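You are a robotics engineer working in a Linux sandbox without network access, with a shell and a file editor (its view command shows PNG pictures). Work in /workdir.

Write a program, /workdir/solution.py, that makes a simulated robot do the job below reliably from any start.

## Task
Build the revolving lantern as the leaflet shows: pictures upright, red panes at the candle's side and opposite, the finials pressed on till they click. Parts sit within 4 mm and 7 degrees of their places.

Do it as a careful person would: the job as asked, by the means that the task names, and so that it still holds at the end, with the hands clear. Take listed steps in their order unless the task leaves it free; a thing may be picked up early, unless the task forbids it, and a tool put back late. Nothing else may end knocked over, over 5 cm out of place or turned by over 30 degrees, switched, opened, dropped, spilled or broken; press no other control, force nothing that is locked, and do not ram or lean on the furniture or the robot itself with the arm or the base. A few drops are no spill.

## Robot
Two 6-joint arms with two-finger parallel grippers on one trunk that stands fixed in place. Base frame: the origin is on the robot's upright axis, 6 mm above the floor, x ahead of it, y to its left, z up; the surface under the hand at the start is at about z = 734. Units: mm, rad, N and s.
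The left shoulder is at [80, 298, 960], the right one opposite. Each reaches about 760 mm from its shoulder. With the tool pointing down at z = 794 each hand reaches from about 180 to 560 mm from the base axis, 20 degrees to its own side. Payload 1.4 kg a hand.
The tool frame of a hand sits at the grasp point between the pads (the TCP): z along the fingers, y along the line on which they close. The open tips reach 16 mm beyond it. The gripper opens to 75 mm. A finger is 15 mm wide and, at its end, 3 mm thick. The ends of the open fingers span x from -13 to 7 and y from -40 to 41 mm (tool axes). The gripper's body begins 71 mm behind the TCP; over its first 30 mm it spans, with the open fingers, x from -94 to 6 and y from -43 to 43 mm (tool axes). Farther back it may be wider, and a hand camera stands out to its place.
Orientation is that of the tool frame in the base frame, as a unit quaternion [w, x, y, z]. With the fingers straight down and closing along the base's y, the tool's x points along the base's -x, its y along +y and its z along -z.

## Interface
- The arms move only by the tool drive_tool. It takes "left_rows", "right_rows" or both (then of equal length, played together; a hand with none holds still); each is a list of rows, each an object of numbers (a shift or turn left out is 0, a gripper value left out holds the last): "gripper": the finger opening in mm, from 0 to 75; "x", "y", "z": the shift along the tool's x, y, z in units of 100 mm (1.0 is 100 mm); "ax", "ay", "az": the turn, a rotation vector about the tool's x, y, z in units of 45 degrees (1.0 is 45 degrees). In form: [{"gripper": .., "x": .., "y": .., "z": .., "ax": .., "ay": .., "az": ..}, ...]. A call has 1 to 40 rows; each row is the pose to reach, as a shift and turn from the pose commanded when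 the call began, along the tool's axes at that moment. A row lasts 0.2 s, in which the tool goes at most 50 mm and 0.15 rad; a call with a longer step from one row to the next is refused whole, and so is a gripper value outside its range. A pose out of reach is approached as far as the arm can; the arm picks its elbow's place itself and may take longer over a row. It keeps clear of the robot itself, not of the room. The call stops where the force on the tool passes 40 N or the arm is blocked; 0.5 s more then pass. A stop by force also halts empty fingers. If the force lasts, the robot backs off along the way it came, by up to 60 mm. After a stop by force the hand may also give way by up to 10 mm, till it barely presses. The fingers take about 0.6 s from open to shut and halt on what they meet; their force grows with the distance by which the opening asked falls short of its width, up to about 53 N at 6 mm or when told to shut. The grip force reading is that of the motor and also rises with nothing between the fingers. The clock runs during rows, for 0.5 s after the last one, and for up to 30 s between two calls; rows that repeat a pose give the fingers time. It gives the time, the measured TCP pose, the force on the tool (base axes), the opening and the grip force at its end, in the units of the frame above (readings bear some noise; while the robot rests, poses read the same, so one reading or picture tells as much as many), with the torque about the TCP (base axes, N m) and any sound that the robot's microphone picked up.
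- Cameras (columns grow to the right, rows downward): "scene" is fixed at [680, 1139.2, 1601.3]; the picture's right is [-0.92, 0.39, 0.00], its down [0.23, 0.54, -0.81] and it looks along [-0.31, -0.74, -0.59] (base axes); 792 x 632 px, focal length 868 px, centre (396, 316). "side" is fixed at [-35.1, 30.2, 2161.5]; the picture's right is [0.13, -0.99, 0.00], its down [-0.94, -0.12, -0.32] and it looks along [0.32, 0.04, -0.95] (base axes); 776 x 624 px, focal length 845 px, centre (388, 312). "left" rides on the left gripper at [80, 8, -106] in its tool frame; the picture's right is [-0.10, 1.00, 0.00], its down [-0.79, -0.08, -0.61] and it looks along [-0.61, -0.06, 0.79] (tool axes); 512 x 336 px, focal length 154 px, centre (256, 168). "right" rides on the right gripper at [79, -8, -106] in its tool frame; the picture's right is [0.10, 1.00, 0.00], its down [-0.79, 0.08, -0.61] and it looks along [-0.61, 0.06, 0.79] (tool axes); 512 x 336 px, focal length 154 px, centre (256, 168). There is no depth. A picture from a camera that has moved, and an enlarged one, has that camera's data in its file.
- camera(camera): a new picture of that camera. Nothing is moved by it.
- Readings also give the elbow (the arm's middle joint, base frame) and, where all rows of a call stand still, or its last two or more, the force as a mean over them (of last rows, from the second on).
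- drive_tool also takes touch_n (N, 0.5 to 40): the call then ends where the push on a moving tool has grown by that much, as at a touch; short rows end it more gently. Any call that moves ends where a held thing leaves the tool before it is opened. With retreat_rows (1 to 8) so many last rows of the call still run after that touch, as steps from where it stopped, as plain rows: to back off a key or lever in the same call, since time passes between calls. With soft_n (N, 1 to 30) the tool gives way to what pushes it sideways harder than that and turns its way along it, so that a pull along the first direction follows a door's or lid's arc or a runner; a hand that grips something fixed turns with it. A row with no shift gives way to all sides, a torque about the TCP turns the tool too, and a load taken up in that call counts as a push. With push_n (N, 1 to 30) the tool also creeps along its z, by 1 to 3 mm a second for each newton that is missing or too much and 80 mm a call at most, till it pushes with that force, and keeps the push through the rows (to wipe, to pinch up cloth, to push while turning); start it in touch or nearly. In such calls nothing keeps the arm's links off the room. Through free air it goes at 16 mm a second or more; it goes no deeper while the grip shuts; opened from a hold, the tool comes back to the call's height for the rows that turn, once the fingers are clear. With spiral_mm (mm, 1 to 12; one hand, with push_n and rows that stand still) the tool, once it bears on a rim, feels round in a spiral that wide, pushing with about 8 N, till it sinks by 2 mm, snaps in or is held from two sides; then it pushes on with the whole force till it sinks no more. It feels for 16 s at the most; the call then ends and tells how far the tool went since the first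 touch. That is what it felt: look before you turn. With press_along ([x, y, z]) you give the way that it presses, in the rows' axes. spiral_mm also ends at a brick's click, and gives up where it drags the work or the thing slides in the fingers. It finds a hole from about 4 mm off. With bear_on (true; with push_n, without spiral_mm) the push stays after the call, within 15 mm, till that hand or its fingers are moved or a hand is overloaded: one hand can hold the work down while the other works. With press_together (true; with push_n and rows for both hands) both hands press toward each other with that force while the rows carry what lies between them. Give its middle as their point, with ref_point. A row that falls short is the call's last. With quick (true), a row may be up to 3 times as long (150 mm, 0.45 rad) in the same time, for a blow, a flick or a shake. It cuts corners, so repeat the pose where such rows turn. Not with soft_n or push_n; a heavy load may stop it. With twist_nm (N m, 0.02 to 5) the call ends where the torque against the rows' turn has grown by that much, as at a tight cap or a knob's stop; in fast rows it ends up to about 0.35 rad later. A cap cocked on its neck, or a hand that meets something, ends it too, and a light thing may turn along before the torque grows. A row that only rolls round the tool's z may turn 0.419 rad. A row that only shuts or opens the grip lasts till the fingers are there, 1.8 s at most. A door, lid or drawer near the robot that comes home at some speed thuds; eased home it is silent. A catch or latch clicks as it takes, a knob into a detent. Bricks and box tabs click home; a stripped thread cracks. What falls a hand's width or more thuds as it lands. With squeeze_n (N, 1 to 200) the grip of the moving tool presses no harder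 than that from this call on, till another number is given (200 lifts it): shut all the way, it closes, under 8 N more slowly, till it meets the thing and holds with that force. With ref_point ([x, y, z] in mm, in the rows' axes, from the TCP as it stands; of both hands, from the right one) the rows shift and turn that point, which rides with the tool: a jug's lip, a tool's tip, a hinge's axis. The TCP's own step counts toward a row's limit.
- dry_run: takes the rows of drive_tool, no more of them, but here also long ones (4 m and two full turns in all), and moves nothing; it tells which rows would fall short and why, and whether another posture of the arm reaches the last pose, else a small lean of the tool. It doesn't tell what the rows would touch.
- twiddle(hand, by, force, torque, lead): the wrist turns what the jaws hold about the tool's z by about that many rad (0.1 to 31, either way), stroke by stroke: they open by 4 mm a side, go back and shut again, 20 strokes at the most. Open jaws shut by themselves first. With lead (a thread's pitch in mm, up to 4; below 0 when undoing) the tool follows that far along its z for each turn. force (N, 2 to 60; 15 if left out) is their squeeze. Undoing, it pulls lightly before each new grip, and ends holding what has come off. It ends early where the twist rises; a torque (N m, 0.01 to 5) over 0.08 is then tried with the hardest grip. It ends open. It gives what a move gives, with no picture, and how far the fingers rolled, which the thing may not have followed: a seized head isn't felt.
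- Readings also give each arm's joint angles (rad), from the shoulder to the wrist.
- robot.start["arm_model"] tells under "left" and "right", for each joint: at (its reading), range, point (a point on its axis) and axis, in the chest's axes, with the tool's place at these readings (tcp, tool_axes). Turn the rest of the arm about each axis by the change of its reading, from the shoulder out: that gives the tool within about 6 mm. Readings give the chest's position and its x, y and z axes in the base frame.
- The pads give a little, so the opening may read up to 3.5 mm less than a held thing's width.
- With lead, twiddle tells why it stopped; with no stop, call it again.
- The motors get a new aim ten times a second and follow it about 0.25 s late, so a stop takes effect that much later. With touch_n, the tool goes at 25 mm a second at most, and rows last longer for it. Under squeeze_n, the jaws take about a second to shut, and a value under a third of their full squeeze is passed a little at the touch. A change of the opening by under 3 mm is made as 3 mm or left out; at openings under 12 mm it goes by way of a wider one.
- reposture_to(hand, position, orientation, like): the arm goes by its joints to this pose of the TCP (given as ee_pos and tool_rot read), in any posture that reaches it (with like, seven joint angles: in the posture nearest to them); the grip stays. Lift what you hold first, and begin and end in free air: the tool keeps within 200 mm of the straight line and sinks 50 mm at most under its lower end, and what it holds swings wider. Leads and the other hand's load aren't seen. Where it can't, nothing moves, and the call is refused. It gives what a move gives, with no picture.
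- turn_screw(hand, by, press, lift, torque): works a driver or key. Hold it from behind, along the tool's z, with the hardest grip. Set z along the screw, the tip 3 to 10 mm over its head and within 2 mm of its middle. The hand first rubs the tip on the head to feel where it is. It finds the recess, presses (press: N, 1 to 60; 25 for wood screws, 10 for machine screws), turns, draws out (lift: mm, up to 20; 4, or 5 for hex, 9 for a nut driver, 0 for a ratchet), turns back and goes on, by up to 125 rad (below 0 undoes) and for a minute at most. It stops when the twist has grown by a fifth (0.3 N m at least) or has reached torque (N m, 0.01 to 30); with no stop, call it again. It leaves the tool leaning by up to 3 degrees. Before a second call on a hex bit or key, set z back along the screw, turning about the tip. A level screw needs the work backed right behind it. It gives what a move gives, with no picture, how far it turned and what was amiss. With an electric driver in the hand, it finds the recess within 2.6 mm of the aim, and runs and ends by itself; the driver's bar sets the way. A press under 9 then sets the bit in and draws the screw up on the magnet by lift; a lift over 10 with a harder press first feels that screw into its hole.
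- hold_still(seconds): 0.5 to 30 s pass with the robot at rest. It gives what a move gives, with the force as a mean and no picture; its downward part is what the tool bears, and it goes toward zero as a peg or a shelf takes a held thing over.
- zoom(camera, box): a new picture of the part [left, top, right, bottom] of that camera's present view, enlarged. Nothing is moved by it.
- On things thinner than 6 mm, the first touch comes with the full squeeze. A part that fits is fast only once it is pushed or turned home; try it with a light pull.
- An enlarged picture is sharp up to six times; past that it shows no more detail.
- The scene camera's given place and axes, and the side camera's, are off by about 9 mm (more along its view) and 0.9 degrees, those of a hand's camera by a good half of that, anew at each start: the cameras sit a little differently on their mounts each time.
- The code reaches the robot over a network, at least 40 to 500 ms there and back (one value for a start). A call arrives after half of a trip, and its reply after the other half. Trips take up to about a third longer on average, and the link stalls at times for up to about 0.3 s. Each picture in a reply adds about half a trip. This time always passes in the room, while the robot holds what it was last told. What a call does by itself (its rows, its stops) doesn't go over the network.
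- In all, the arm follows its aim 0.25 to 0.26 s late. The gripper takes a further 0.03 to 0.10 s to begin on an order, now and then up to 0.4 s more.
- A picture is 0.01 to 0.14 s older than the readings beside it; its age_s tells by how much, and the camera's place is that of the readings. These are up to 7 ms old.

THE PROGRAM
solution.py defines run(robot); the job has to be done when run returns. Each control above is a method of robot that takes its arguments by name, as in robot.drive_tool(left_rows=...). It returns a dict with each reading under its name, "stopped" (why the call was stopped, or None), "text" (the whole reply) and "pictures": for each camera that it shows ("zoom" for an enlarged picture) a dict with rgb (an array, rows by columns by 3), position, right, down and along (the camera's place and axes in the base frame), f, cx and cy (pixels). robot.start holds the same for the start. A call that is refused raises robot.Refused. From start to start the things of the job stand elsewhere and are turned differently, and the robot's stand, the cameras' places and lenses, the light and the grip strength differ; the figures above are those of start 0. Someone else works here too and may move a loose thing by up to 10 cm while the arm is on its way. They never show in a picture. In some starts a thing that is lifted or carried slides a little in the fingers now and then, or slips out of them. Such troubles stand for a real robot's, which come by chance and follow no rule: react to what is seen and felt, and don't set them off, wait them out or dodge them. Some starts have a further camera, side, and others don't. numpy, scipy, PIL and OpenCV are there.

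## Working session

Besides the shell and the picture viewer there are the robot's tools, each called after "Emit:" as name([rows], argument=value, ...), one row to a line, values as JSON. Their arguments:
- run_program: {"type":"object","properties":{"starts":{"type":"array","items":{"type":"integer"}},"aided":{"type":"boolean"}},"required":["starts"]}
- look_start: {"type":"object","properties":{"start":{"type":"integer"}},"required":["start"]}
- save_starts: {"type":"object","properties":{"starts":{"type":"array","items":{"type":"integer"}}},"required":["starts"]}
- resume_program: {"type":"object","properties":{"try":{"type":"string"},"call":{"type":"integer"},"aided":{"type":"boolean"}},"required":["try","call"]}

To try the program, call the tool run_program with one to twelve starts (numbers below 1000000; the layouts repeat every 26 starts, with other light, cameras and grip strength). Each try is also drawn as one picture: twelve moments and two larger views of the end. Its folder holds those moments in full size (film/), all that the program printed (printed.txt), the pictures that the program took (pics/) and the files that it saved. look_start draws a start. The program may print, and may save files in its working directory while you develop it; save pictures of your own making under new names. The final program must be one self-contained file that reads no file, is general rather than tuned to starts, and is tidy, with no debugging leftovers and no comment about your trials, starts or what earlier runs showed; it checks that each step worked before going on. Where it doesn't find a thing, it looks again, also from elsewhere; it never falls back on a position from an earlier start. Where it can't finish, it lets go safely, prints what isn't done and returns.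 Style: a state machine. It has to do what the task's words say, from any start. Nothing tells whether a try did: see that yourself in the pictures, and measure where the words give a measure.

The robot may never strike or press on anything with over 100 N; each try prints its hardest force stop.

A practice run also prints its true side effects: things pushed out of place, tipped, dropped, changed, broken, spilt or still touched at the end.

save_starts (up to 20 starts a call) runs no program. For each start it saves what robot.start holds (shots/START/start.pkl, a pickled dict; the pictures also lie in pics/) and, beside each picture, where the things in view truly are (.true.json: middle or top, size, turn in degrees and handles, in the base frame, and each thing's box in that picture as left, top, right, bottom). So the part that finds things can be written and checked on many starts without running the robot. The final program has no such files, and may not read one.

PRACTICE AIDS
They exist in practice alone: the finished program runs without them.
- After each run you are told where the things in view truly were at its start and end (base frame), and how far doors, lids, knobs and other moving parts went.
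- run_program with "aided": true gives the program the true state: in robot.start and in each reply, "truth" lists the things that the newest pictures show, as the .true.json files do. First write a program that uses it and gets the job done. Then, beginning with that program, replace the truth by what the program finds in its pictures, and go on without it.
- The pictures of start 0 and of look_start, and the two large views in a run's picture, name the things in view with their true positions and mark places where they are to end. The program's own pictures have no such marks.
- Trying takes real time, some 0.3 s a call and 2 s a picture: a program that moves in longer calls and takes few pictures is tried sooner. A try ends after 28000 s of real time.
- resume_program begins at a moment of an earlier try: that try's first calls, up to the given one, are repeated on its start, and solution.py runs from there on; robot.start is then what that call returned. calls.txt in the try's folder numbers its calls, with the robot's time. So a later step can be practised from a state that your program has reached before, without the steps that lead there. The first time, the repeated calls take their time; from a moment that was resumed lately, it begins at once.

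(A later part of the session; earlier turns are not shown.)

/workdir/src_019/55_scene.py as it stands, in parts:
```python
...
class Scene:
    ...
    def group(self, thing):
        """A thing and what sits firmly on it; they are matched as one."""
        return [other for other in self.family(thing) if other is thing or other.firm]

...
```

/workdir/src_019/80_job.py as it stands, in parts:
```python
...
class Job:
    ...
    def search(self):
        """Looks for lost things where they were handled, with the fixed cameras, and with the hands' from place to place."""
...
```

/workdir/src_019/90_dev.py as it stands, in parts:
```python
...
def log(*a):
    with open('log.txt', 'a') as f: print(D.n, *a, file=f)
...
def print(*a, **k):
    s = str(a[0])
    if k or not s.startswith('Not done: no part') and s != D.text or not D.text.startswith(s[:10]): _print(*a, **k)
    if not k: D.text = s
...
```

```bash
cd /workdir && cat src/60_plan.py
```

```text
# ---------------------------------------------------------------- planning

def grips_at(places, headings, leans, best_lean):
    """Tool poses for all combinations of the places, headings and leans (degrees), and their costs."""
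    index, heading, lean = grid(np.arange(len(places)), headings, np.radians(leans))
    return pose(None, np.array(places)[index]) @ pointing(heading, lean), 3 * (lean - np.radians(best_lean)) ** 2 + 0.3 * (index > 0)


ALL_WAYS = np.arange(24) * PI / 12
SQUARE_WAYS = np.arange(4) * PI / 2
FINGER_EDGE = np.array([[6, 0, 15], [-7.5, 0, 15], [-46, 0, -34]])
HOVER = 22.0        # a part is brought this far over its seat's rim before it is lowered


@dataclasses.dataclass(eq=False)
class Handling:
    """How a thing is taken: the width between the pads, the gap to leave, the way to lift, tool poses on it."""
    width: float
    gap: float
    lift: float
    grips: np.ndarray
    costs: np.ndarray
    skews: typing.Any = 0.0     # open jaws may come askew; they turn the thing on the table as they shut

    def entries(self):
        pivots = pose(None, apply(self.grips, 10 * UP))
        return pivots @ turn("z", self.skews) @ inv(pivots) @ self.grips


def low_grips(thing, height):
    """Grips with the fingertips at that height of a thing's axis, and clear of what it rests on."""
    world = thing.world()
    heading, most = np.arctan2(world[1, 2], world[0, 2]), 25 if isinstance(thing.parent, Thing) else 49
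    ways = ([heading, heading + PI], range(-32, 49, 8)) if tilt_of(world) > 0.8 else (ALL_WAYS, range(0, most, 8))
    grips, costs = grips_at([apply(world, height * UP)], *ways, 15)
    bank, k = grid([0, -0.2, 0.2] if tilt_of(world) > 0.8 else [0], np.arange(len(grips)))
    grips = world @ turn("z", bank) @ inv(world) @ grips[k] @ shift(z=-10)
    short = thing.corners()[:, 2].min() + 2 + 12 * np.abs(bank) - apply(grips, FINGER_EDGE)[..., 2].min(1)
    return inv(world) @ shift(z=np.maximum(short, 0)) @ grips, costs[k] / 2 + 15 * np.abs(bank)


def handling(thing):
    """The ways to take a thing as it now stands or lies."""
    lying = tilt_of(thing.world()) > 0.8
    if thing.name == "finial":
        return Handling(18.5, 20, 45, *low_grips(thing, 12 if lying else 9))
    if thing.name == "post":
        upright = grips_at([116 * UP, 128 * UP], SQUARE_WAYS, range(-30, 76, 7), 30)
        return Handling(18, 26, 45, *(low_grips(thing, 105) if lying else upright))
    if thing.name == "spindle":
        upright = grips_at([116 * UP], ALL_WAYS, range(0, 76, 10), 30)
        return Handling(6, 26, 45, *(low_grips(thing, 70) if lying else upright))
    if thing.name == "candle":
        upright = grips_at([28 * UP], ALL_WAYS, range(0, 46, 9), 20)
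        return Handling(28, 24, 45, *(low_grips(thing, 21) if lying else upright))
    if thing.name == "vane wheel":
        return Handling(14.8, 26, 45, *grips_at([63.5 * UP], ALL_WAYS, range(0, 61, 6), 30))
    if thing.name == "pane":
        places = [[x, 0, 112] for x in (0, -20, 20)]
        return Handling(3, 20, 55, *grips_at(places, SQUARE_WAYS[::2], range(-30, 61, 10), 20))
    if thing.name == "top frame":
        grips, costs = grips_at([[0, 59, 17]], SQUARE_WAYS[::2], range(-20, 41, 10), 20)
        return Handling(30, 22, 45, (QUARTERS[:, None] @ grips).reshape(-1, 4, 4), np.tile(costs, 4))
    if thing.name == "pane rack":
        places = [[x, y, 32] for x in (-20, -46) for y in (PANE_SLOTS[0], PANE_SLOTS[-1])]
        grips, costs = grips_at(places, [0], (10, 25, 40, 50, 54), 30)
        return Handling(17.6, 17, 30, (QUARTERS[::2, None] @ grips).reshape(-1, 4, 4), np.tile(costs, 2))
    grips, costs = grips_at([[0, -59, 12.5]], SQUARE_WAYS[::2], (0, 10, 20, 30), 10)
    return Handling(33, 15, 35, grips @ shift(3, 0, -14), costs)


def towing(pane):
    """The ways to take the pane rack by a pane in it, while its rails can't be gripped."""
    grips, costs = grips_at([[0, 0, 112], [-42, 0, 104], [42, 0, 104]], SQUARE_WAYS[::2], range(0, 71, 14), 30)
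    k, skews = grid(np.arange(len(grips)), np.linspace(-0.72, 0.72, 13))
    upright = shift(*apply(pane.value, 110 * UP) - 110 * UP)
    return Handling(3, 36, 40, upright @ grips[k], costs[k] + 12 * np.abs(skews), skews)


def hooking():
    """The ways to put shut fingertips into the base's well."""
    grips, costs = grips_at([[*WELL, 11]], ALL_WAYS, (15, 25, 35), 25)
    return Handling(0, 0, 25, grips @ shift(z=-16), costs)


@dataclasses.dataclass(eq=False)
class Seat:
    """A place for a thing on a node. All its poses will do, each at its cost."""
    name: str
    on: Node
    poses: np.ndarray
    costs: typing.Any = 0.0
    rims: tuple = ()        # the heights over the seat at which the part can catch on its way in
    tip: float = 0.0        # the height on the part of what has to be aimed best
    spare: float = 0.0      # the last of the way, which the fingers can't go
    part: Thing = None
    unsnapped: bool = False     # a snap fit that has yet to click

    @property
    def depth(self):
        return max(self.rims, default=0)

    def where(self):
        return self.on.world() @ self.poses[0]

    def goals(self):
        return shift(z=self.spare) @ self.on.world() @ self.poses

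    def holds(self, part):
        """Whether a part sits here well within what the job allows, or ready to be snapped on."""
        off, proud = inv(self.where()) @ part.world(), 5 * self.unsnapped
        x, y, z = apply(off, part.shape.middle) - part.shape.middle
        return np.hypot(x, y) < 3.2 and -3.2 < z < 3.2 + proud and tilt_of(off) < 0.11 + proud / 40

    def take(self, part):
        """From now on the part counts as a piece of the lantern."""
        self.part = part
        if not self.unsnapped:
            part.put(self.on, self.where(), spread(0.4, 0.004))
            part.firm = True


@dataclasses.dataclass(eq=False)
class Transfer:
    """An arm, which of the grips on a thing it takes, and the pose in which it brings the thing to a seat."""
    cost: float
    arm: Arm
    thing: Thing
    how: Handling
    choice: int
    seat: Seat = None
    place: np.ndarray = None

    @property
    def grip(self):
        return self.how.grips[self.choice]

    @property
    def entry(self):
        return self.how.entries[self.choice]

    def goal(self):
        return self.seat.on.world() @ self.place

    def cameras(self):
        return [self.arm.other.camera, self.arm.camera] if self.seat.rims else [self.arm.camera]


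def first(transfers):
    return next(filter(None, transfers), None)


def cheapest(transfers):
    return min(filter(None, transfers), key=lambda transfer: transfer.cost, default=None)


@contextlib.contextmanager
def imagined(arm, q):
    real, arm.calibration.q = arm.q, q
    try:
        yield
    finally:
        arm.calibration.q = real


@contextlib.contextmanager
def supposed(things, there):
    """Plans as if the things were there, or as if they were not."""
    real = [thing.solid for thing in things]
    for thing in things:
        thing.solid = there
    try:
        yield
    finally:
        for thing, solid in zip(things, real):
            thing.solid = solid


def ball_gap(a, b):
    return (norm(a[..., :, None, :3] - b[..., None, :, :3]) - a[..., :, None, 3] - b[..., None, :, 3]).min((-1, -2))


class Planner:
    """Chooses grips, ways and viewpoints that the arms reach without touching anything."""

    def __init__(self, scene):
        self.scene = scene
        self.random = np.random.default_rng(1)
        self.daring = 0.0       # from 0 to 1: how much of the usual margins may be given up

    def gaps(self, balls, but=(), floors=(), table=0.0):
        """The distances from the balls to the table and each thing. Table and floors count as that much lower."""
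        return [(balls[..., 2] - balls[..., 3]).min(-1) - self.scene.table_z() + table] + [
            thing.gap(balls) + table * (thing in floors) for thing in self.scene.things if thing.solid and thing not in but]

    def gap(self, balls, but):
        """The least distance from the balls to the things."""
        return np.min(self.gaps(balls, but)[1:], 0)

    def clearances(self, arm, q, opening, load=None, gripped=(), beside=()):
        """The gaps (mm) between the parts of the arm and all else. load is a thing and its pose in the tool's axes.

        The fingers may touch the things in gripped, and the load those in beside.
        """
        scene, body, fingers = self.scene, arm.body_balls(q), arm.finger_balls(q, opening)
        upper, carried = len(LINK_BALLS[1]), scene.family(load[0]) if load else []
        hand = np.concatenate([body[..., -len(CAMERA_BALLS) - len(LINK_BALLS[6]):, :], fingers[..., ::4, :]], -2)
        gaps = [*self.gaps(body[..., upper:, :], carried, table=4), ball_gap(hand, body[..., :upper + 4, :]) + 8,
                *self.gaps(fingers, [*carried, *gripped], (scene.base, scene.frame), 12),
                scene.trunk.gap(arm.guard_balls(q, opening))]
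        if load:
            balls = moved(arm.tool(q) @ load[1], load[0].shape.balls)
            gaps += [*self.gaps(balls, [*carried, *beside], table=15), ball_gap(balls, body[..., :upper, :])]
        return gaps

    def clearance(self, *posture, **options):
        return np.min(self.clearances(*posture, **options), 0)

    def all_balls(self, arm, q, load=None):
        parts = [arm.body_balls(q), arm.finger_balls(q, arm.opening)[..., ::2, :]]
        return np.concatenate(parts + ([moved(arm.tool(q) @ load[1], load[0].shape.balls)] if load else []), -2)

    def way(self, arm, goal, opening, margin=18.0):
        """Corners, as joint angles, of a short free way to the goal."""
        load = arm.held and (arm.held, arm.held.value)
        other, ends = self.all_balls(arm.other, arm.other.q), np.array([arm.q, goal])

        def room(q):
            return np.array([*self.clearances(arm, q, opening, load), ball_gap(self.all_balls(arm, q, load), other) - 15])

        raised, inside = arm.joints((shift(z=[40, 80, 140, 200])[:, None] @ arm.tool(ends)).reshape(-1, 4, 4))
        others = ends[0] + self.random.uniform(-0.1, 1.1, (160, 1)) * (ends[1] - ends[0])
        others += self.random.normal(size=(160, 6)) * 0.15 + self.random.uniform(size=(160, 2)) @ [
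            [0, -0.9, 0.6, 0.1, 0, 0], [0, 0, -0.6, 0.3, 0, 0]]
        nodes = np.vstack([raised[inside > 0.05], np.clip(others, arm.linkage.low + 0.15, arm.linkage.high - 0.15)])
        nodes = np.vstack([ends, nodes[room(nodes).min(0) > margin + 8]])
        levers, at_ends = np.array([400, 400, 330, 220, 170, 110]), room(ends)
        lengths = norm((nodes[:, None] - nodes) * levers) + 40
        for _ in range(250):
            before, route = dijkstra(lengths, indices=1, return_predecessors=True)[1], [0]
            while before[route[-1]] >= 0:
                route.append(before[route[-1]])
            if route[-1] != 1:
                break
            for a, b in zip(route, route[1:]):
                leg = np.linspace(nodes[a], nodes[b], int(lengths[a, b] / 14))
                needed = (at_ends[:, None] - 4 + 0.1 * norm((leg[:, None] - ends) * levers)).min(2)
                if (room(leg) < np.minimum(margin, needed)).any():
                    lengths[a, b] = lengths[b, a] = 0
                    break
            else:
                return nodes[route[1:]]
        raise NoWay(f"the {arm.side} arm has no free way")

    def strain(self, arm, tools, rise):
        """Joint angles at the tool poses and above them, and a cost for being near the arm's limits."""
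        q, inside = arm.joints(shift(z=np.linspace(0, rise, 3))[:, None] @ tools)
        cost = 4 * ramp(inside, 0.35, 0) ** 2 + 2 * ramp(q[..., 2], 1.0, 0.2) ** 2 + 0.5 * q[..., 4] ** 2 + 0.1 * q[..., 5] ** 2
        cost += 6 * ramp(tools[..., 2, 2], -0.55, 0)
        return q, np.where((inside > 0.08 - 0.07 * self.daring) & (np.abs(q[..., 4]) < 1.3), cost, np.inf).max(0)

    def crowding(self, clearance):
        return np.where(clearance > 3 - 4 * self.daring, 9 * ramp(clearance, 14, -2) ** 2, np.inf)

    def grip_costs(self, arm, thing, how):
        """The cost of taking a thing by each of its grips; infinite where the arm can't."""
        q, costs = self.strain(arm, thing.world() @ how.entries, how.lift)
        costs += how.costs
        usable = np.flatnonzero(np.isfinite(costs))
        if len(usable):
            room = self.clearance(arm, q[:, usable], how.width + how.gap, gripped=[thing]).min(0)
            if np.any(how.skews):
                swung = moved(thing.world() @ how.entries[usable] @ inv(how.grips[usable]), thing.shape.balls)
                room = np.minimum(room, self.gap(swung, self.scene.family(thing)))
            costs[usable] += self.crowding(room) + self.random.uniform(0, 0.1, len(usable))
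        return costs

    def delivery(self, arm, thing, how, costs, seat):
        """The best of an arm's grips and a seat's turns for lowering a thing into it, if any will do."""
        grip, goal = grid(np.flatnonzero(np.isfinite(costs)), np.arange(len(seat.poses)))
        if len(grip) == 0:
            return None
        q, total = self.strain(arm, seat.goals()[goal] @ how.grips[grip], seat.depth + HOVER)
        total += costs[grip] + np.broadcast_to(seat.costs, len(seat.poses))[goal]
        order, best = np.argsort(total)[:min(1500, np.isfinite(total).sum())], None
        for begin in range(0, len(order), 60):
            batch = order[begin:begin + 60]
            if best and total[batch[0]] > best.cost - 0.3:
                break
            load = thing, inv(how.grips[grip[batch]])
            room = self.clearance(arm, q[:, batch], how.width + 14, load, beside=self.scene.family(seat.on)).min(0)
            cost = total[batch] + self.crowding(room)
            if np.isfinite(cost.min()):
                k = batch[cost.argmin()]
                best = cheapest([best, Transfer(cost.min(), arm, thing, how, grip[k], seat, seat.poses[goal[k]])])
        return best

    def transfer(self, thing, seat, how=None):
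        """The best way to take a thing from where it is to a seat, if there is one."""
        how = how or handling(thing)
        return cheapest(self.delivery(arm, thing, how, self.grip_costs(arm, thing, how), seat) for arm in self.scene.arms)

    def onward(self, arm, seat):
        """The best way to bring what an arm holds to a seat, if there is one."""
        how = Handling(arm.opening, 0, 0, inv(arm.held.value)[None], np.zeros(1))
        return self.delivery(arm, arm.held, how, how.costs, seat)

    def prospects(self, thing, poses, seat):
        """For each pose to which a thing might be shifted: what it would cost to bring it on to the seat."""
        how, best = handling(thing), np.full(len(poses), np.inf)
        for arm, k in itertools.product(self.scene.arms, self.random.permutation(len(how.grips))[:45]):
            plan = self.delivery(arm, thing, how, np.where(np.arange(len(how.grips)) == k, how.costs, np.inf), seat)
            if plan:
                q, cost = self.strain(arm, poses @ plan.grip, how.lift)
                better = np.flatnonzero(plan.cost + cost < best)
                if len(better) and thing.parent is self.scene.table:
                    with supposed([thing], there=False):
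                        cost[better] += self.crowding(self.clearance(arm, q[0, better], how.width + how.gap) - 2)
                best = np.minimum(best, plan.cost + cost)
        return best

    def viewpoint(self, arm, points, but=(), across=None, busy=None, distance=260, roll=0.8, margin=30):
        """Joint angles from which the arm's camera sees the points.

        It looks across the given direction, and keeps away from the other arm's postures in busy.
        """
        low, high = np.transpose([[-1.5, 1.5], [-0.7, 1.1], [0.7, 2.4], [-0.2, 1.2], [-0.7, 0.7], [-roll, roll]])
        q = self.random.uniform(low, high, (6000, 6))
        q[:, 3] = PI - q[:, 1:4].sum(1)
        q = q[((q > arm.linkage.low + 0.1) & (q < arm.linkage.high - 0.1)).all(1)]
        if across is not None:
            q[0] = arm.q
        eyes, whole = arm.tool(q) @ arm.camera.value, arm.camera.whole
        target = apply(inv(eyes), points.mean(0))
        sight = unit(points.mean(0) - eyes[:, :3, 3])
        cost = np.log(norm(target) / distance) ** 2 * 6 + 0.25 * norm(q - arm.q) * (across is not None)
        cost += 20 * ramp((np.abs(whole.pixels(target) - whole.centre) / whole.size).max(1), 0.3, 0.5) ** 2
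        if across is None:
            cost += 4 * ramp(sight[:, 2], -0.6, 0) + self.random.uniform(0, 2, len(q))
        else:
            cost += 5 * (unit(sight[:, :2]) @ unit(across[:2])) ** 4 + 6 * (sight[:, 2] + 0.45) ** 2
        busy, best = np.array([arm.other.q] if busy is None else [*busy, arm.other.q]), (np.inf, None)
        others = [self.all_balls(arm.other, at) + [0, 0, 0, 20] for at in busy] + [np.c_[points, np.full(len(points), 30)]]
        for batch in np.split(np.argsort(cost)[:1500], 15):
            if cost[batch[0]] > best[0] - 1:
                break
            balls = self.all_balls(arm, q[batch])
            room = np.min([ball_gap(balls, other) for other in others] + [self.clearance(arm, q[batch], 75)], 0)
            for k in batch[room > margin][:25]:
                with imagined(arm, q[k]), imagined(arm.other, busy[0]):
                    seen = apply(inv(arm.camera.world()), points)
                    hidden = ~whole.shows(seen) | self.scene.screen(arm.camera, but)(seen)
                best = min(best, (cost[k] + 8 * hidden.mean(), k))
        if best[1] is None:
            raise NoWay(f"the {arm.side} camera has no place to look from")
        return q[best[1]]
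```

```bash
cd /workdir && cat src/45_parts.py && sed -n 150,333p src/30_arm.py
```

```text
# ---------------------------------------------------------------- the parts, each standing on z = 0

QUARTERS = turn("z", np.arange(4) * PI / 2)
CORNERS = apply(QUARTERS, [56, 56, 0])[:, :2]
WELL = (0, -30)


def around(radius, z=0.0, count=12):
    return circle(radius, z, count)


def round_rectangle(half_x, half_y, z):
    corners = rectangle(0, 0, half_x, half_y, z)
    return np.vstack(np.linspace(corners, np.roll(corners, 1, 0), 5)[:-1])


def on_axis(low, high, count):
    return np.outer(np.linspace(low, high, count), UP)


def base_shape():
    shape = Shape().block(0, 0, 76, 76, 0, 20).ring(*WELL, 20, 14.9).ring(0, 0, 20, 3.6).bulk(0, 0, 76, 76, 0, 20)
    for x, y in CORNERS:
        shape.loop(rectangle(x, y, 5.55, 5.55, 20))
    return shape.looks("red", round_rectangle(69, 69, 20)).looks("red", round_rectangle(25, 12, 20))


def frame_shape():
    shape = Shape()
    for x, y in CORNERS:
        shape.ring(x, y, 10, 4.2).ring(x, y, 0, 4.2)
    for half, z in itertools.product((44, 74), (0, 10)):
        shape.loop(rectangle(0, 0, half, half, z))
    for bar in (59, 0, 15, 74), (-59, 0, 15, 74), (0, 59, 74, 15), (0, -59, 74, 15):
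        shape.solid(np.vstack([rectangle(*bar, 0), rectangle(*bar, 10)])).bulk(*bar, 0, 10)
    return shape.looks("red", round_rectangle(67, 67, 10)).looks("red", round_rectangle(50, 50, 10)).looks(
        "grey", round_rectangle(28, 28, 0))


def post_shape():
    shape = Shape().block(0, 0, 5, 5, 0.3, 14).lathe((138, 3.5), (159.5, 3.5), (161, 2), smooth=True).ring(0, 0, 160.4, 2.8)
    for x, y in CORNERS / 10:
        shape.block(x, y, 3.3, 3.3, 14, 138)
    shape.solid(np.vstack([rectangle(0, 0, 5, 5, z) for z in (14, 138)]))
    return shape.bulk(0, 0, 9, 9, 0, 138).bulk(0, 0, 4, 4, 138, 161).looks("warm", on_axis(22, 134, 12))


def spindle_shape():
    shape = Shape().lathe((0.3, 2.6), (1.2, 3), (14, 3), (14, 9), (26, 9), (30, 3), (93, 3), (93, 6.5), (96, 6.5), (96, 3))
    shape.lathe((96, 3), (132.6, 3), (137, 1), smooth=True).ring(0, 0, 137, 1)
    return shape.bulk(0, 0, 9, 9, 0, 30).bulk(0, 0, 5, 5, 30, 137).looks("warm", on_axis(18, 130, 14))


def pane_shape():
    shape = Shape().block(0, 0, 50.6, 1.5, 0, 122).bulk(0, 0, 50.5, 1.5, 0, 122)
    for side in -1, 1:
        shape.printed(rectangle(0, 61, 43.9, 55.3, 1.5 * side)[:, [0, 2, 1]], [0, side, 0])
    return shape.looks("vivid", round_rectangle(40, 42, 0)[:, [0, 2, 1]] + 72 * UP)


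def candle_shape():
    shape = Shape().lathe((0, 14), (30, 14)).lathe((30, 2), (34, 3.5), (46, 0.4), smooth=True)
    shape.bulk(0, 0, 13, 13, 0, 30).bulk(0, 0, 3, 3, 30, 46)
    return shape.looks("warm", on_axis(32, 39, 3)).looks("grey", around(11, 22))


def wheel_shape():
    shape = Shape().lathe((0, 35.5), (40.7, 35.5)).lathe((40.7, 7.4), (66, 7.4)).ring(0, 0, 66, 3.6)
    shape.bulk(0, 0, 34, 34, 0, 43).bulk(0, 0, 7, 7, 43, 66)
    return shape.looks("red", on_axis(47, 61, 4)).looks("grey", around(28, 30)).looks("patterned", around(30, 38))


def finial_shape():
    shape = Shape().lathe((0, 9), (12, 9)).lathe((12, 9), (16, 9.5), (21, 7), (26, 2), smooth=True)
    shape.ring(0, 0, 0, 5).ring(0, 0, 26, 2).bulk(0, 0, 9, 9, 0, 25)
    return shape.looks("warm", [*around(5, 4, 4), *around(5, 15, 4), 21 * UP])


def post_rack_shape():
    shape = Shape().block(0, 0, 135, 25, 0, 22).bulk(0, 0, 135, 25, 0, 22)
    return shape.looks("wood", round_rectangle(128, 18, 22))


def pane_rack_shape():
    shape = Shape().block(0, 0, 60, 70, 0, 8).bulk(0, 0, 60, 70, 0, 8)
    for y in PANE_SLOTS:
        shape.block(0, y - 5.6, 45, 3.2, 8, 31.3).block(0, y + 5.6, 45, 3.2, 8, 31.3).bulk(0, y, 45, 9, 8, 31.3)
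    return shape.looks("wood", round_rectangle(54, 64, 8))


def leaflet_shape():
    """The leaflet on its stand; its foot runs along y and it leans back toward +x."""
    slope = np.array([0.53, 0, 0.848])

    def spots(ys, heights):
        return [[0, y, 0] + s * slope for y in ys for s in heights]

    shape = Shape().loop(spots([210], [0, 297]) + spots([-210], [297, 0]))
    shape.solid(spots([-210, 210], [0, 297]) + [[190, -210, 0], [190, 210, 0]])
    for y in range(-200, 201, 80):
        shape.edge(*spots([y], [10, 262]))
    for z in range(0, 250, 32):
        shape.bulk(95 + z * 0.31, 0, 95 - z * 0.31, 210, z, z + 30)
    columns = np.arange(-160, 161, 80)
    shape.looks("tinted", spots([*columns - 20, *columns + 20], [35, 70]))
    return shape.looks("grey", spots(columns + 12, [102, 143, 232])).looks("tinted", spots(columns - 16, [172]))


def finger_shape(side):
    """One finger in the tool's axes, with its pad in the plane y = 0."""
    mirror = np.array([1, side, 1])
    tip, knee, root = mirror * [[6, 2.9, 13.5], [6.1, 7.7, -13.7], [6.1, 25, -55]]
    pad = mirror * [[6, 0, 13.6], [-7.7, 0, 13], [-46, 1.2, -34.6], [-75, 2, -66], [6, 2, -66]]
    shape = Shape().edge(tip, knee).edge(knee, root).edge(pad[0], tip).edge(pad[0], pad[1]).edge(pad[1], pad[2])
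    shape.solid([*pad[:3], pad[4], tip, knee, mirror * [-7.7, 2.5, 13]])
    return shape.solid([knee, root, [6, 0, -13.7], *pad[2:], mirror * [-75, 10, -66]])


def outline_shape():
    """The room that the finished lantern will take."""
    return Shape().bulk(0, 0, 80, 80, 0, 146)


def trunk_shape():
    shape = Shape()
    for box in (0, 0, 155, 430, 770, 843), (0, 0, 32, 32, 843, 1500), (60, 298, 50, 50, 843, 982), (60, -298, 50, 50, 843, 982):
        shape.block(*box).bulk(*box)
    return shape


FINGERS = {side: finger_shape(side) for side in (-1, 1)}
WELL_RIM = Shape().ring(*WELL, 20, 14.9).solid(np.vstack([rectangle(0, 0, 76, 76, z) for z in (0, 20)]))
POST_SLOTS = (-55, 0, 55, 110)
PANE_SLOTS = (-54, -18, 18, 54)
PANE_GROUND = np.array([[x, 0, z] for x in range(-36, 37, 8) for z in range(44, 109, 8) if abs(x) > 30 or z > 95])
        nudged = np.array([self.tool(self.q, self.value + d) for d in 1e-5 * np.eye(len(self.value))])
        M[:, self.index] = to_step(nudged @ back).T / 1e-5
        return M


class Arm:
    """Drives one arm so that its joints come to rest where they are wanted, in spite of friction."""

    def __init__(self, robot, belief, side):
        self.robot, self.side = robot, side
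        self.linkage = Linkage(robot.start, side)
        self.calibration = Calibration(belief, self.linkage)
        self.hand = Node(belief, self.calibration, pose(), WOBBLE)
        self.told_mount = inv(self.linkage.first_pose) @ camera_pose(robot.start["pictures"][side])
        self.commanded = self.linkage.first_pose
        self.opening = robot.start[side + "_opening"]
        self.force = np.zeros(3)
        self.heard = ""
        self.held, self.held_width, self.load = None, 0.0, 0.0

    @property
    def q(self):
        return self.calibration.q

    def tool(self, q=None):
        return self.hand.world() if q is None else self.calibration.tool(q) @ self.hand.value

    def joints(self, T):
        """The joint angles for true tool poses, and how far (rad) they are inside their limits."""
        q, reached = self.calibration.joints(T @ inv(self.hand.value))
        room = np.minimum(q - self.linkage.low, self.linkage.high - q).min(-1)
        return q, np.where(reached, room, -1.0)

    def body_balls(self, q):
        frames = self.calibration.frames(q)
        parts = [moved(frames[link], balls) for link, balls in LINK_BALLS.items()]
        return np.concatenate(parts + [moved(frames[-1], CAMERA_BALLS)], -2)

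    def finger_balls(self, q, opening):
        return moved(self.tool(q), finger_balls(opening))

    def guard_balls(self, q, opening):
        """Balls round the fingers and the camera that the robot's own control keeps off its trunk."""
        return moved(self.linkage.tool(q), np.vstack([finger_balls(opening) + [0, 0, 0, 15], [82, 0, -119, 40]]))

    def fingers(self):
        """The fingers' shapes and their poses in the tool's axes."""
        return [(shape, shift(y=side * self.opening / 2)) for side, shape in FINGERS.items()]

    def note_pose(self, T, q, sigma):
        """Takes in a read tool pose together with coarser joint angles."""
        near = self.linkage.tool(q)
        error = np.r_[T[:3, 3] - near[:3, 3], to_step(T @ inv(near))[3:]]
        scale = 1 / spread(0.15, 0.0015)
        J = self.linkage.jacobian(q) * scale[:, None]
        q = q + np.linalg.solve(J.T @ J + np.eye(6) / sigma ** 2, J.T @ (error * scale))
        moved, calibration = q - self.q, self.calibration
        calibration.side_of_play = np.clip(calibration.side_of_play + moved / PLAY[0], -1, 1)
        calibration.q = q
        self.hand.fade(0.95 * np.exp(-norm(moved) / 0.5), WOBBLE)

    def note(self, reply):
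        self.note_pose(self.read_pose(reply), self.linkage.from_reading(reply[self.side + "_joint angles"]), 0.0006)
        self.opening = reply[self.side + "_opening"]
        self.force = np.array(reply.get(self.side + "_mean force", reply[self.side + "_ft_force"]))
        self.heard += reply["text"]

    def read_pose(self, reply):
        w, x, y, z = reply[self.side + "_tool_rot"]
        return pose(Rotation.from_quat([x, y, z, w]).as_matrix(), reply[self.side + "_ee_pos"])

    def anchor(self, reply):
        """Commands the pose that was read, so that it is known from where the next rows count."""
        self.commanded = self.read_pose(reply)
        with contextlib.suppress(self.robot.Refused):
            self.note(self.robot.reposture_to(hand=self.side, position=reply[self.side + "_ee_pos"],
                                              orientation=reply[self.side + "_tool_rot"],
                                              like=reply[self.side + "_joint angles"]))

    def send(self, aims, opening=None):
        """Plays the motors' aims as rows."""
        targets = self.linkage.tool(np.array(aims))
        for begin in range(0, len(targets), 40):
            part = targets[begin:begin + 40]
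            steps = to_step(inv(self.commanded) @ part) / spread(100, PI / 4)
            rows = [dict(zip(("x", "y", "z", "ax", "ay", "az"), map(float, step))) for step in steps]
            if opening is not None:
                rows[0]["gripper"] = float(np.clip(opening, 0, 75))
            reply = self.robot.drive_tool(**{self.side + "_rows": rows})
            self.note(reply)
            self.commanded = part[-1]
            if reply["stopped"] or "out of reach" in reply["text"]:
                self.anchor(reply)
                raise Trouble(reply["stopped"] or f"the {self.side} arm fell short of a pose")

    def follow(self, path, opening=None, push=0.0):
        """Goes through joint angles, one a row, each aim leading by what friction and load take.

        push is the force (or one for each row) with which the tool is to press down.
        """
        path = np.array(path)
        at, way, aims = self.q, np.zeros(6), []
        friction = FRICTION + FRICTION_BY_LOAD * np.abs(self.linkage.weight(path))
        for q, drag, force in zip(path, friction, np.broadcast_to(push, len(path))):
            moves = np.abs(q - at) > 0.0005
            way, at = np.where(moves, np.sign(q - at), way), np.where(moves, q, at)
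            aims.append(q + way * drag + (self.load - force) * self.levers(q) / STIFFNESS)
        aims = np.clip(aims, self.linkage.low, self.linkage.high)
        self.send(self.spaced(self.linkage.joints(self.commanded)[0], aims, 48, 0.145), opening)

    def levers(self, q):
        """The joints' torques (N m) for each N with which the hand lifts what it holds."""
        if self.held is None:
            return np.zeros(6)
        q = q + self.calibration.bend(q, self.calibration.value)
        return self.linkage.jacobian(q, apply(self.linkage.tool(q) @ self.held.value, self.held.shape.middle))[2] / 1000

    def spaced(self, begin, corners, mm, rad):
        """Joint angles through the corners, such that no step of the tool exceeds mm or rad."""
        out = []
        for end in corners:
            for count in itertools.count(1):
                leg = np.linspace(begin, end, count + 1)
                T = self.linkage.tool(leg)
                steps = to_step(inv(T[:-1]) @ T[1:])
                if norm(steps[:, :3]).max() <= mm and norm(steps[:, 3:]).max() <= rad:
                    break
            out += list(leg[1:])
            begin = end
        return out

    def solve(self, poses):
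        path, room = self.joints(poses)
        if room.min() < -0.05:
            raise Trouble(f"a pose is out of the {self.side} arm's reach")
        return path

    def glide(self, corners, opening=None):
        """Goes by the joints through the corners, slowing down at each."""
        path = [self.q]
        for end in corners:
            count = len(self.spaced(path[-1], [end], 42, 0.13))
            gone = np.cumsum([0.4, *np.ones(count - 1), 0.45, 0.15]) / count
            path += list(path[-1] + np.outer(gone, end - path[-1]))
        self.follow(path[1:], opening)

    def line(self, goal, mm):
        """Moves the tool straight to a true pose, by mm a row."""
        step = to_step(inv(self.tool()) @ goal)
        count = int(max(norm(step[:3]) / mm, norm(step[3:]) / 0.1)) + 1
        self.follow(self.solve(between(self.tool(), goal, np.arange(1, count + 1) / count)))

    def stroke(self, top, bottom, settled):
        """Goes up to one true pose and straight down to another, in a way that repeats well.

        Joints that the stroke hardly turns get a run-up, which ends at the fraction settled of the way.
        """
        gone = np.linspace(0, 1, 9)
        path = self.solve(between(top, bottom, gone))
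        travel = path[-1] - path[0]
        run_up = np.where(travel < -0.003, -1, 1) * np.maximum(RUN_UP - np.abs(travel) * settled, 0)
        path -= np.outer(ramp(gone, settled, 0), run_up)
        self.follow([*self.spaced(self.q, path[:1], 12, 0.1), *path])

    def press(self, force):
        """Presses down where the tool is, with a force that grows to so many N."""
        forces = np.r_[np.linspace(0, force, int(force / 3) + 2)[1:], force]
        self.follow([self.q] * len(forces), push=forces)

    def relax(self):
        """Aims the motors at where they are, so that the arm neither pushes nor lifts."""
        self.load = 0.0
        self.follow([self.q])

    def clicked(self):
        return "snap" in self.heard or "click" in self.heard

    def grip(self, opening):
        self.send([self.linkage.joints(self.commanded)[0]], opening)


def camera_pose(picture):
    axes = np.transpose([picture["right"], picture["down"], picture["along"]])
    return pose(Rotation.from_matrix(axes).as_matrix(), picture["position"])
```

```bash
cd /workdir && cat tmp/tr.sh tmp/ed.py && ls runs | tail -9 && bash tmp/tr.sh 019_start5 "does not sit right" 40 30 | cut -c1-200
```

```text
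#!/bin/bash
# tr.sh run pattern before after [nth]
f=runs/$1/log.txt; n=$(grep -n "$2" $f | sed -n "${5:-1}p" | cut -d: -f1); sed -n "$((n>$3?n-$3:1)),$((n+$4))p" $f | sed 's/ \+/ /g; s/ open .*//; s/look [0-9]* //' | cut -c1-170
def sub(f,a,b,n=1):
    p='/workdir/src/'+f if '/' not in f else f; s=open(p).read()
    assert s.count(a)>=1,('missing',f,a[:70]); assert n!=1 or s.count(a)==1,('many',f,a[:70])
    open(p,'w').write(s.replace(a,b))
def block(f,a,b,new):
    """replace from a up to (not including) b"""
    p='/workdir/src/'+f; s=open(p).read(); i=s.index(a); j=s.index(b,i+1) if b else len(s)
    open(p,'w').write(s[:i]+new+s[j:])
018_start9
019_start13
019_start16
019_start17
019_start20
019_start25
019_start3
019_start5
019_start9
703 r fini:89/0/1.1*
703 seen [1.4 0.1 22.2|63 8 -6]
704 stroke [-1.2 -0.3 5.1|4 2 -6] F [-1. -0.8 1. ]
705 line [-1.0 0.2 -0.2|0 7 2] F [-0.6 -0.6 2.3]
707 grip 32 [-1.2 0.4 -0.1|1 7 3] F [-0.2 -0.2 -0.2]
708 line [-0.0 0.0 0.0|0 0 0] F [-0.7 0.1 -1.1]
709 r fini:86/2/2.8
709 seen [2.0 -0.9 -0.0|0 0 -20]
709 == FIT_FINIAL t=1218 cpu=158
711 GRASP finial left [ 318.5 -176.1 743.1] lean 40 cost 1.2
712 glide r 1 [ 122. -577. 1064.] off 7
713 glide l 2 [ 316. -171. 795.] off 3
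714 identify left fini:68/0/1.9* [ 316.4 -174. 743.1]
715 stroke [-1.2 0.1 25.8|1 5 4] F [-0.4 -0.3 0.6]
716 stroke [-0.6 -1.7 1.9|-2 3 0] F [-0.5 1.8 1.3]
717 stroke [-0.3 -1.7 0.2|-2 -1 -2] F [-0.4 0.4 1.6]
718 grip 0 F [-0.3 -0.2 1.1]
719 line F [-0.8 0.4 -0.9]
720 l fini:90/2/3.6*
720 == CARRY t=1242 cpu=160
721 glide r 1 [ 378. -126. 1197.] off 8
724 glide l 2 [329. -27. 945.] off 2
724 INSERT finial peg 1 [332.7 -26. 888.8] lean -46 q [-1.25 0.51 1.4 1.21 -0.79 1.63]
726 r base:82/1/0.8 fini:62/0/1.4*
726 l base:84/4/1.3 fini:86/2/0.2*
726 seen [-0.0 1.0 32.2|11 -1 3]
727 stroke [0.9 1.0 18.1|7 1 -3] F [-0.5 0. 0.4]
729 r base:84/1/0.3 fini:68/1/1.5*
729 l base:93/2/0.6 fini:84/0/0.1*
729 seen [0.7 1.4 18.6|5 3 -4]
730 stroke [-1.0 1.2 6.4|0 -6 6] F [-0.1 -0.1 1.2]
732 r base:83/1/0.3 fini:69/0/0.4*
732 l base:95/3/0.6 fini:81/0/0.3*
732 seen [-1.1 1.4 6.6|5 -5 6]
733 line [-0.0 -0.5 -0.3|3 -2 -0] F [ 0.4 -0.6 0.4]
735 grip 32 [-0.1 -0.4 -0.0|3 -1 -1] F [-0.1 -0.2 -0.1]
736 line [-0.0 0.0 2.0|-0 -0 0] F [ 0.2 -0.4 -1.9]
738 r base:81/1/0.2 fini:70/1/1.9*
738 l base:90/4/1.1 fini:74/0/1.0*
738 seen [-1.0 1.0 -5.9|-40 9 0]
738 TROUBLE the finial does not sit right at peg 1
738 == RECOVER t=1271 cpu=164
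738 == SEARCH t=1271 cpu=164
738 == INSPECT t=1271 cpu=164
739 glide l 2 [ 365. 109. 1014.] off 5
741 glide r 1 [ 233. -102. 970.] off 7
743 glide l 1 [ 380. 102. 1040.] off 16
744 == PRESS_FINIAL t=1285 cpu=166
744 GRASP finial right [333.9 -25.5 902.9] lean 16 cost 0.3
745 glide l 1 [ 121. 579. 1060.] off 7
746 glide r 1 [330. -28. 953.] off 9
747 r base:83/1/0.4 fini:74/0/0.4
748 stroke [-1.3 -0.1 26.4|5 2 -2] F [-0.1 -1. 0.8]
749 stroke [-0.5 -0.3 3.3|1 5 2] F [0. 0.3 1.2]
750 stroke [0.3 -0.1 0.2|2 -0 3] F [0.1 1.2 0.8]
751 grip 0 F [-0.6 -0.9 0.7]
752 press 14 F [-0.7 0.2 12.9]
753 TEXT None ['heard: snap']
753 press 22 F [ 0. -0.2 20. ]
755 grip 32 F [0.6 0.6 1. ]
756 line F [ 0. -0.4 -1.3]
758 l 
758 r base:78/2/0.8 fini:77/1/0.9
758 seen 
758 == INSPECT t=1313 cpu=167
759 glide l 1 [ 376. 160. 1049.] off 7
760 == FINISH t=1318 cpu=168
761 glide l 1 [ 121. 578. 1061.] off 4
762 glide r 1 [ 120. -577. 1061.] off 6
```

```bash
cd /workdir && for d in runs/01[3-9]_*; do [ -f $d/log.txt ] && awk -v d=$d '/GRASP/{n++; last=$3} /slipped out|not seen in the fingers/{print d, "grasp#" n, last, $0}' $d/log.txt; done | cut -c1-150; for d in runs/01[3-9]_*; do [ -f $d/log.txt ] && echo -n "$(basename $d):$(grep -c GRASP $d/log.txt) "; done; cat src/90_dev.py | head -140
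```

```text
013_start1:8 013_start13:6 013_start15:5 013_start18:14 013_start2:7 013_start3:8 013_start7:13 013_start9:7 017_start1:0 017_start13:0 017_start16:0 017_start2:0 017_start20:0 017_start3:0 017_start7:0 017_start9:0 018_start1:27 018_start13:20 018_start16:9 018_start2:9 018_start20:17 018_start3:11 018_start7:30 018_start9:25 019_start13:25 019_start16:23 019_start17:32 019_start20:28 019_start25:31 019_start3:29 019_start5:29 019_start9:25 

# ================================================================ DEV ONLY
import warnings; warnings.filterwarnings('ignore', 'Duplicate')
import io, pickle, time, zipfile, zlib, base64, traceback
np.set_printoptions(linewidth=200, suppress=True, precision=1)
class D: n = 0; t = 0; job = None; robot = None; pic = None; rec = None; text = ''; recs = []; truth = []
def log(*a):
    with open('log.txt', 'a') as f: print(D.n, *a, file=f)
def f6(s): return '[%.1f %.1f %.1f|%.0f %.0f %.0f]' % (*s[:3], *(1000 * np.asarray(s[3:])))
def store(name, data):
    with zipfile.ZipFile('rec.zip', 'a') as z: z.writestr(name, data)
def flush():
    for r in D.recs: store('%04d.pkl' % r['n'], pickle.dumps(r))
    D.recs = []; D.rec = None
class Proxy:
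    def __getattr__(self, k):
        v = getattr(D.robot, k)
        if k in ('start', 'Refused'): return v
        def call(**kw):
            if k not in ('zoom', 'camera') or len(D.recs) > 20: flush()
            r = v(**kw); D.n += 1; D.t = r.get('time_s', D.t)
            if 'truth' in r: D.truth = r['truth']
            if k in ('zoom', 'camera'):
                p = dict(r['pictures']['zoom' if k == 'zoom' else kw['camera']])
                p['rgb'] = cv2.imencode('.jpg', p['rgb'][:, :, ::-1], [1, 90, cv2.IMWRITE_JPEG_SAMPLING_FACTOR, cv2.IMWRITE_JPEG_SAMPLING_FACTOR_444])[1].tobytes()
                D.rec = dict(n=D.n, cam=kw['camera'], pic=p, m=[], truth=r.get('truth')); D.recs.append(D.rec)
            else:
                odd = [l for l in r['text'].split('\n') if not l.startswith(('left_', 'right_', 'time_s', 'chest', 'stopped', 'left joints', 'right joints'))]
                if odd or r['stopped']: log('TEXT', r['stopped'], odd)
            return r
        return call
def snap(S):
    N = S.belief.nodes
    return dict(v=[(n.value, N.index(n.parent) if getattr(n, 'parent', None) is not None else None, getattr(n, 'lost', None)) for n in N],
                a=[(a.q, a.opening, a.calibration.side_of_play) for a in S.arms])
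def hook(cls, name):
    def deco(f):
        old = getattr(cls, name)
        def new(self, *a, **k): return f(old, self, *a, **k)
        new.__name__ = name; setattr(cls, name, new)
    return deco
def shapes(S): return {t.name: t.shape for t in S.things}
class P(pickle.Pickler):
    def persistent_id(self, o):
        if isinstance(o, Proxy): return 'P'
        if isinstance(o, Shape): return 'S' + [k for k, t in ((t.name, t.shape) for t in D.job.scene.things) if t is o][0]
        if isinstance(o, type) and globals().get(o.__name__) is o: return 'G' + o.__name__
class U(pickle.Unpickler):
    def persistent_load(self, k):
        return Proxy() if k == 'P' else globals()[k[1:]] if k[0] == 'G' else globals()[{'top frame': 'frame', 'vane wheel': 'wheel'}.get(k[1:], k[1:]).replace(' ', '_') + '_shape']()
@hook(Job, 'step')
def _(old, job):
    D.job = job
    if not OFFLINE and job.state.name in ('DECIDE', 'CARRY', 'INSERT', 'RECOVER'):
        try: b = io.BytesIO(); P(b).dump(job); store('ck%04d' % D.n, zlib.compress(b.getvalue()))
        except Exception as e: log('NOCK', e)
    if job.state.name not in ('DECIDE', 'PICK', 'INSERT', 'LET_GO'): log('== %s t=%.0f cpu=%.0f' % (job.state.name, D.t, time.process_time()))
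    if job.state.name == STOP_AT: job.state = State.DONE; return
    old(job)
@hook(Trouble, '__init__')
def _(old, e, *a): log('TROUBLE', *a); old(e, *a)
@hook(Camera, 'take')
def _(old, cam, *a):
    view = old(cam, *a); view.rec = D.rec; return view
@hook(Scene, 'match')
def _(old, S, view, node, group=None, bodies=None):
    m = old(S, view, node, group, bodies); name = getattr(node, 'name', 'fingers'); R = view.rec
    m.e = e = dict(name=name, i=S.belief.nodes.index(node), sup=m.support, sur=m.surprise, count=m.count, exp=m.expected, pose=m.pose, cov=m.cov, ok=False, n=len(m.bodies))
    if 'snap' not in R: R['snap'] = snap(S); R['white'] = view.camera.white
    if m.count >= 12: R['m'].append(e)
    return m
@hook(Scene, 'accept')
def _(old, S, m, node, *a):
    m.e['ok'] = True; old(S, m, node, *a)
def brief(R=None):
    out = {}; M = (R or D.rec)['m']
    for e in M:
        if e['i'] not in out or (e['ok'], e['sup']) > (out[e['i']]['ok'], out[e['i']]['sup']): out[e['i']] = e
    return ' '.join('%s%s:%.0f/%.0f/%.1f%s' % ('' if e['ok'] else '!', e['name'].split()[-1][:4], e['sup'] * 100, e['sur'], norm(e['pose'][:3, 3] - e['exp'][:3, 3]), '*' * (sum(x['i'] == e['i'] for x in M) > 1)) for e in out.values() if e['count'] >= 20)
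@hook(Scene, 'look')
def _(old, S, cams, *a, **k):
    r = old(S, cams, *a, **k)
    for R in D.recs[-len(cams):]: log('  look', R['n'], R['cam'][0], brief(R))
    return r
@hook(Scene, 'seek')
def _(old, S, views, t, *a):
    r = old(S, views, t, *a); log('  SEEK', r, [brief(v.rec) for v in views], t.middle()); return r
@hook(Scene, 'identify')
def _(old, S, cam, t, *a, **k):
    r = old(S, cam, t, *a, **k); log('  identify', cam.name, brief(), t.middle()); return r
@hook(Scene, 'look_at_fingers')
def _(old, S, arm):
    old(S, arm); log('  fingers', arm.side, brief(), f6(to_step(inv(arm.told_mount) @ arm.camera.value)))
def lean(T): return 'lean %.0f' % np.degrees(np.arccos(min(1, -T[2, 2])) * -np.sign(T[2, 0]))
@hook(Worker, 'approach')
def _(old, W, plan, *a):
    log('GRASP', plan.thing.name if plan.how.width else 'HOOK', plan.arm.side, plan.thing.middle(), lean(plan.thing.world() @ plan.grip) + (' skew %.2f' % plan.how.skews[plan.choice] if np.any(plan.how.skews) else ''), 'cost %.1f' % plan.cost)
    D.ref = lambda: (plan.thing.world() @ plan.entry, plan.arm.tool(), plan.arm)
    try: return old(W, plan, *a)
    finally: D.ref = None
@hook(Worker, 'insert')
def _(old, W, plan):
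    arm, seat = plan.arm, plan.seat
    part = arm.held; log('INSERT', part.name, seat.name, (plan.goal())[:3, 3], lean(arm.tool()), 'q', np.array2string(arm.q, precision=2))
    D.ref = lambda: (plan.goal() @ shift(z=seat.tip), part.world() @ shift(z=seat.tip), arm)
    return old(W, plan)
def err():
    if not getattr(D, 'ref', None): return ''
    G, T, arm = D.ref(); R = turn('z', -arm.q[0])[:3, :3]
    return f6(np.r_[R @ (T[:3, 3] - G[:3, 3]), R @ to_step(T @ inv(G))[3:]])
@hook(Worker, 'watch')
def _(old, W, *a, **k):
    r = old(W, *a, **k); log('  seen', err()); return r
for _name in 'stroke', 'line', 'press', 'grip', 'rub':
    if hasattr(Arm, _name):
        @hook(Arm, _name)
        def _(old, arm, *a, _name=_name, **k):
            r = old(arm, *a, **k); log(' ', _name, '%.0f' % a[0] if _name in ('press', 'grip') else '', err(), 'F', arm.force, 'open %.1f' % arm.opening); return r
@hook(Arm, 'glide')
def _(old, arm, corners, *a):
    old(arm, corners, *a); log('  glide', arm.side[0], len(corners), arm.tool()[:3, 3].round(), 'off %.0f' % (1000 * np.abs(arm.q - corners[-1]).max()), 'open %.1f' % arm.opening)
_print = print
def print(*a, **k):
    s = str(a[0])
    if k or not s.startswith('Not done: no part') and s != D.text or not D.text.startswith(s[:10]): _print(*a, **k)
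    if not k: D.text = s
def run(robot):
    D.robot = robot
    if CHECKPOINT:
        job = U(io.BytesIO(zlib.decompress(base64.b64decode(CHECKPOINT[1])))).load(); D.n = CHECKPOINT[0]
    else:
        job = Job(Proxy())
        for c in [*job.scene.fixed, *[a.camera for a in job.scene.arms]]: c.whole.rgb = c.whole.light = None
    try:
        exec(PATCH, globals(), dict(job=job)); job.run()
    except Exception: print(traceback.format_exc()[-200:]); log(traceback.format_exc())
    flush(); print('calls', D.n, 't', D.t)
```

```bash
cd /workdir && cat > tmp/slips.py <<'E'
import re,sys,glob
for f in sorted(glob.glob('runs/%s_*/log.txt'%sys.argv[1])):
    n=0;W=None;name=side=None;tr=[]
    for l in open(f):
        w=l.split()
        if 'GRASP' in l: n+=1; m=re.search(r'GRASP (.*) (left|right)',l); name,side=m.group(1),m.group(2)[0]; W=None
        if 'TROUBLE' in l: tr.append(w[0]+':'+' '.join(w[2:]).replace('the ','')[:48])
        m=re.search(r'open (\S+)',l)
        if not m: continue
        o=float(m.group(1))
        if w[1]=='grip':
            W=o if w[2]=='0' and o>1 else None
        elif W and (w[1]!='glide' or w[2]==side) and o<0.4*W:
            tr.append('%s:**SLIP #%d %s %s**'%(w[0],n,name,w[1])); W=None
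    print(f.split('/')[1],n,'; '.join(t for t in tr if len(sys.argv)>2 or 'SLIP' in t))
E
python3 tmp/slips.py '01[3-8]'; python3 tmp/slips.py 019 all | cut -c1-700
```

```text
013_start1 8 
013_start13 6 
013_start15 5 
013_start18 14 
013_start2 7 
013_start3 8 
013_start7 13 
013_start9 7 
017_start1 0 
017_start13 0 
017_start16 0 
017_start2 0 
017_start20 0 
017_start3 0 
017_start7 0 
017_start9 0 
018_start1 27 
018_start13 20 
018_start16 9 
018_start2 9 
018_start20 17 
018_start3 11 
018_start7 30 
018_start9 25 
019_start13 25 
019_start16 23 479:left arm has no free way; 516:finial is not where it was
019_start17 32 112:candle did not stay at a free spot; 132:no longer in its place: top frame; 569:finial is not where it was; 583:finial is not where it was; 673:finial on peg 1 does not click; 692:finial on peg 1 does not click; 709:finial on peg 1 does not click; 728:finial on peg 1 does not click; 745:finial on peg 1 does not click; 764:finial on peg 1 does not click; 781:finial on peg 1 does not click; 800:finial on peg 1 does not click; 817:finial on peg 1 does not click
019_start20 28 385:no longer in its place: pane rack; 578:finial is not where it was
019_start25 31 95:base is not where it was drawn to; 129:stopped in row 5 (left hand): held thing left to; 537:pane does not sit right at side 4; 629:finial is not where it was; 707:left arm has no free way
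019_start3 29 119:stopped in row 15 (right hand): held thing left ; 151:candle is not where it was; 623:left arm has no free way
019_start5 29 328:top frame is not where it was; 587:finial on peg 3 does not click; 738:finial does not sit right at peg 1
019_start9 25 205:no vane wheel can be brought to spindle; 212:no vane wheel can be brought to spindle; 217:no vane wheel can be brought to spindle
```

```bash
cd /workdir && for d in runs/0[01]*_*; do [ -f $d/log.txt ] && awk -v d=$d '/GRASP/{n++; last=$3" "$4} /TEXT.*(held thing|thud|left the)/{print d, "grasp#" n, last, $0}' $d/log.txt; done | cut -c1-230
```

```text
runs/013_start18 grasp#4 finial left 98 TEXT None ['heard: thud, thud']
runs/013_start9 grasp#1 finial left 49 TEXT stopped in row 7 (left hand): the held thing left the tool; the commanded pose is now the measured one ['stopped in row 7 (left hand): the held thing left the tool; the commanded pose is
runs/013_start9 grasp#7 candle right 147 TEXT None ['heard: thud, thud']
runs/018_start1 grasp#19 top frame 536 TEXT stopped in row 7 (left hand): the held thing left the tool; the commanded pose is now the measured one []
runs/018_start7 grasp#5 spindle left 149 TEXT stopped in row 5 (left hand): the held thing left the tool; the commanded pose is now the measured one []
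runs/018_start7 grasp#6 spindle right 184 TEXT stopped in row 7 (right hand): the held thing left the tool; the commanded pose is now the measured one []
runs/019_start25 grasp#4 base left 128 TEXT stopped in row 5 (left hand): the held thing left the tool; the commanded pose is now the measured one []
runs/019_start3 grasp#4 finial right 118 TEXT stopped in row 15 (right hand): the held thing left the tool; the commanded pose is now the measured one []
```

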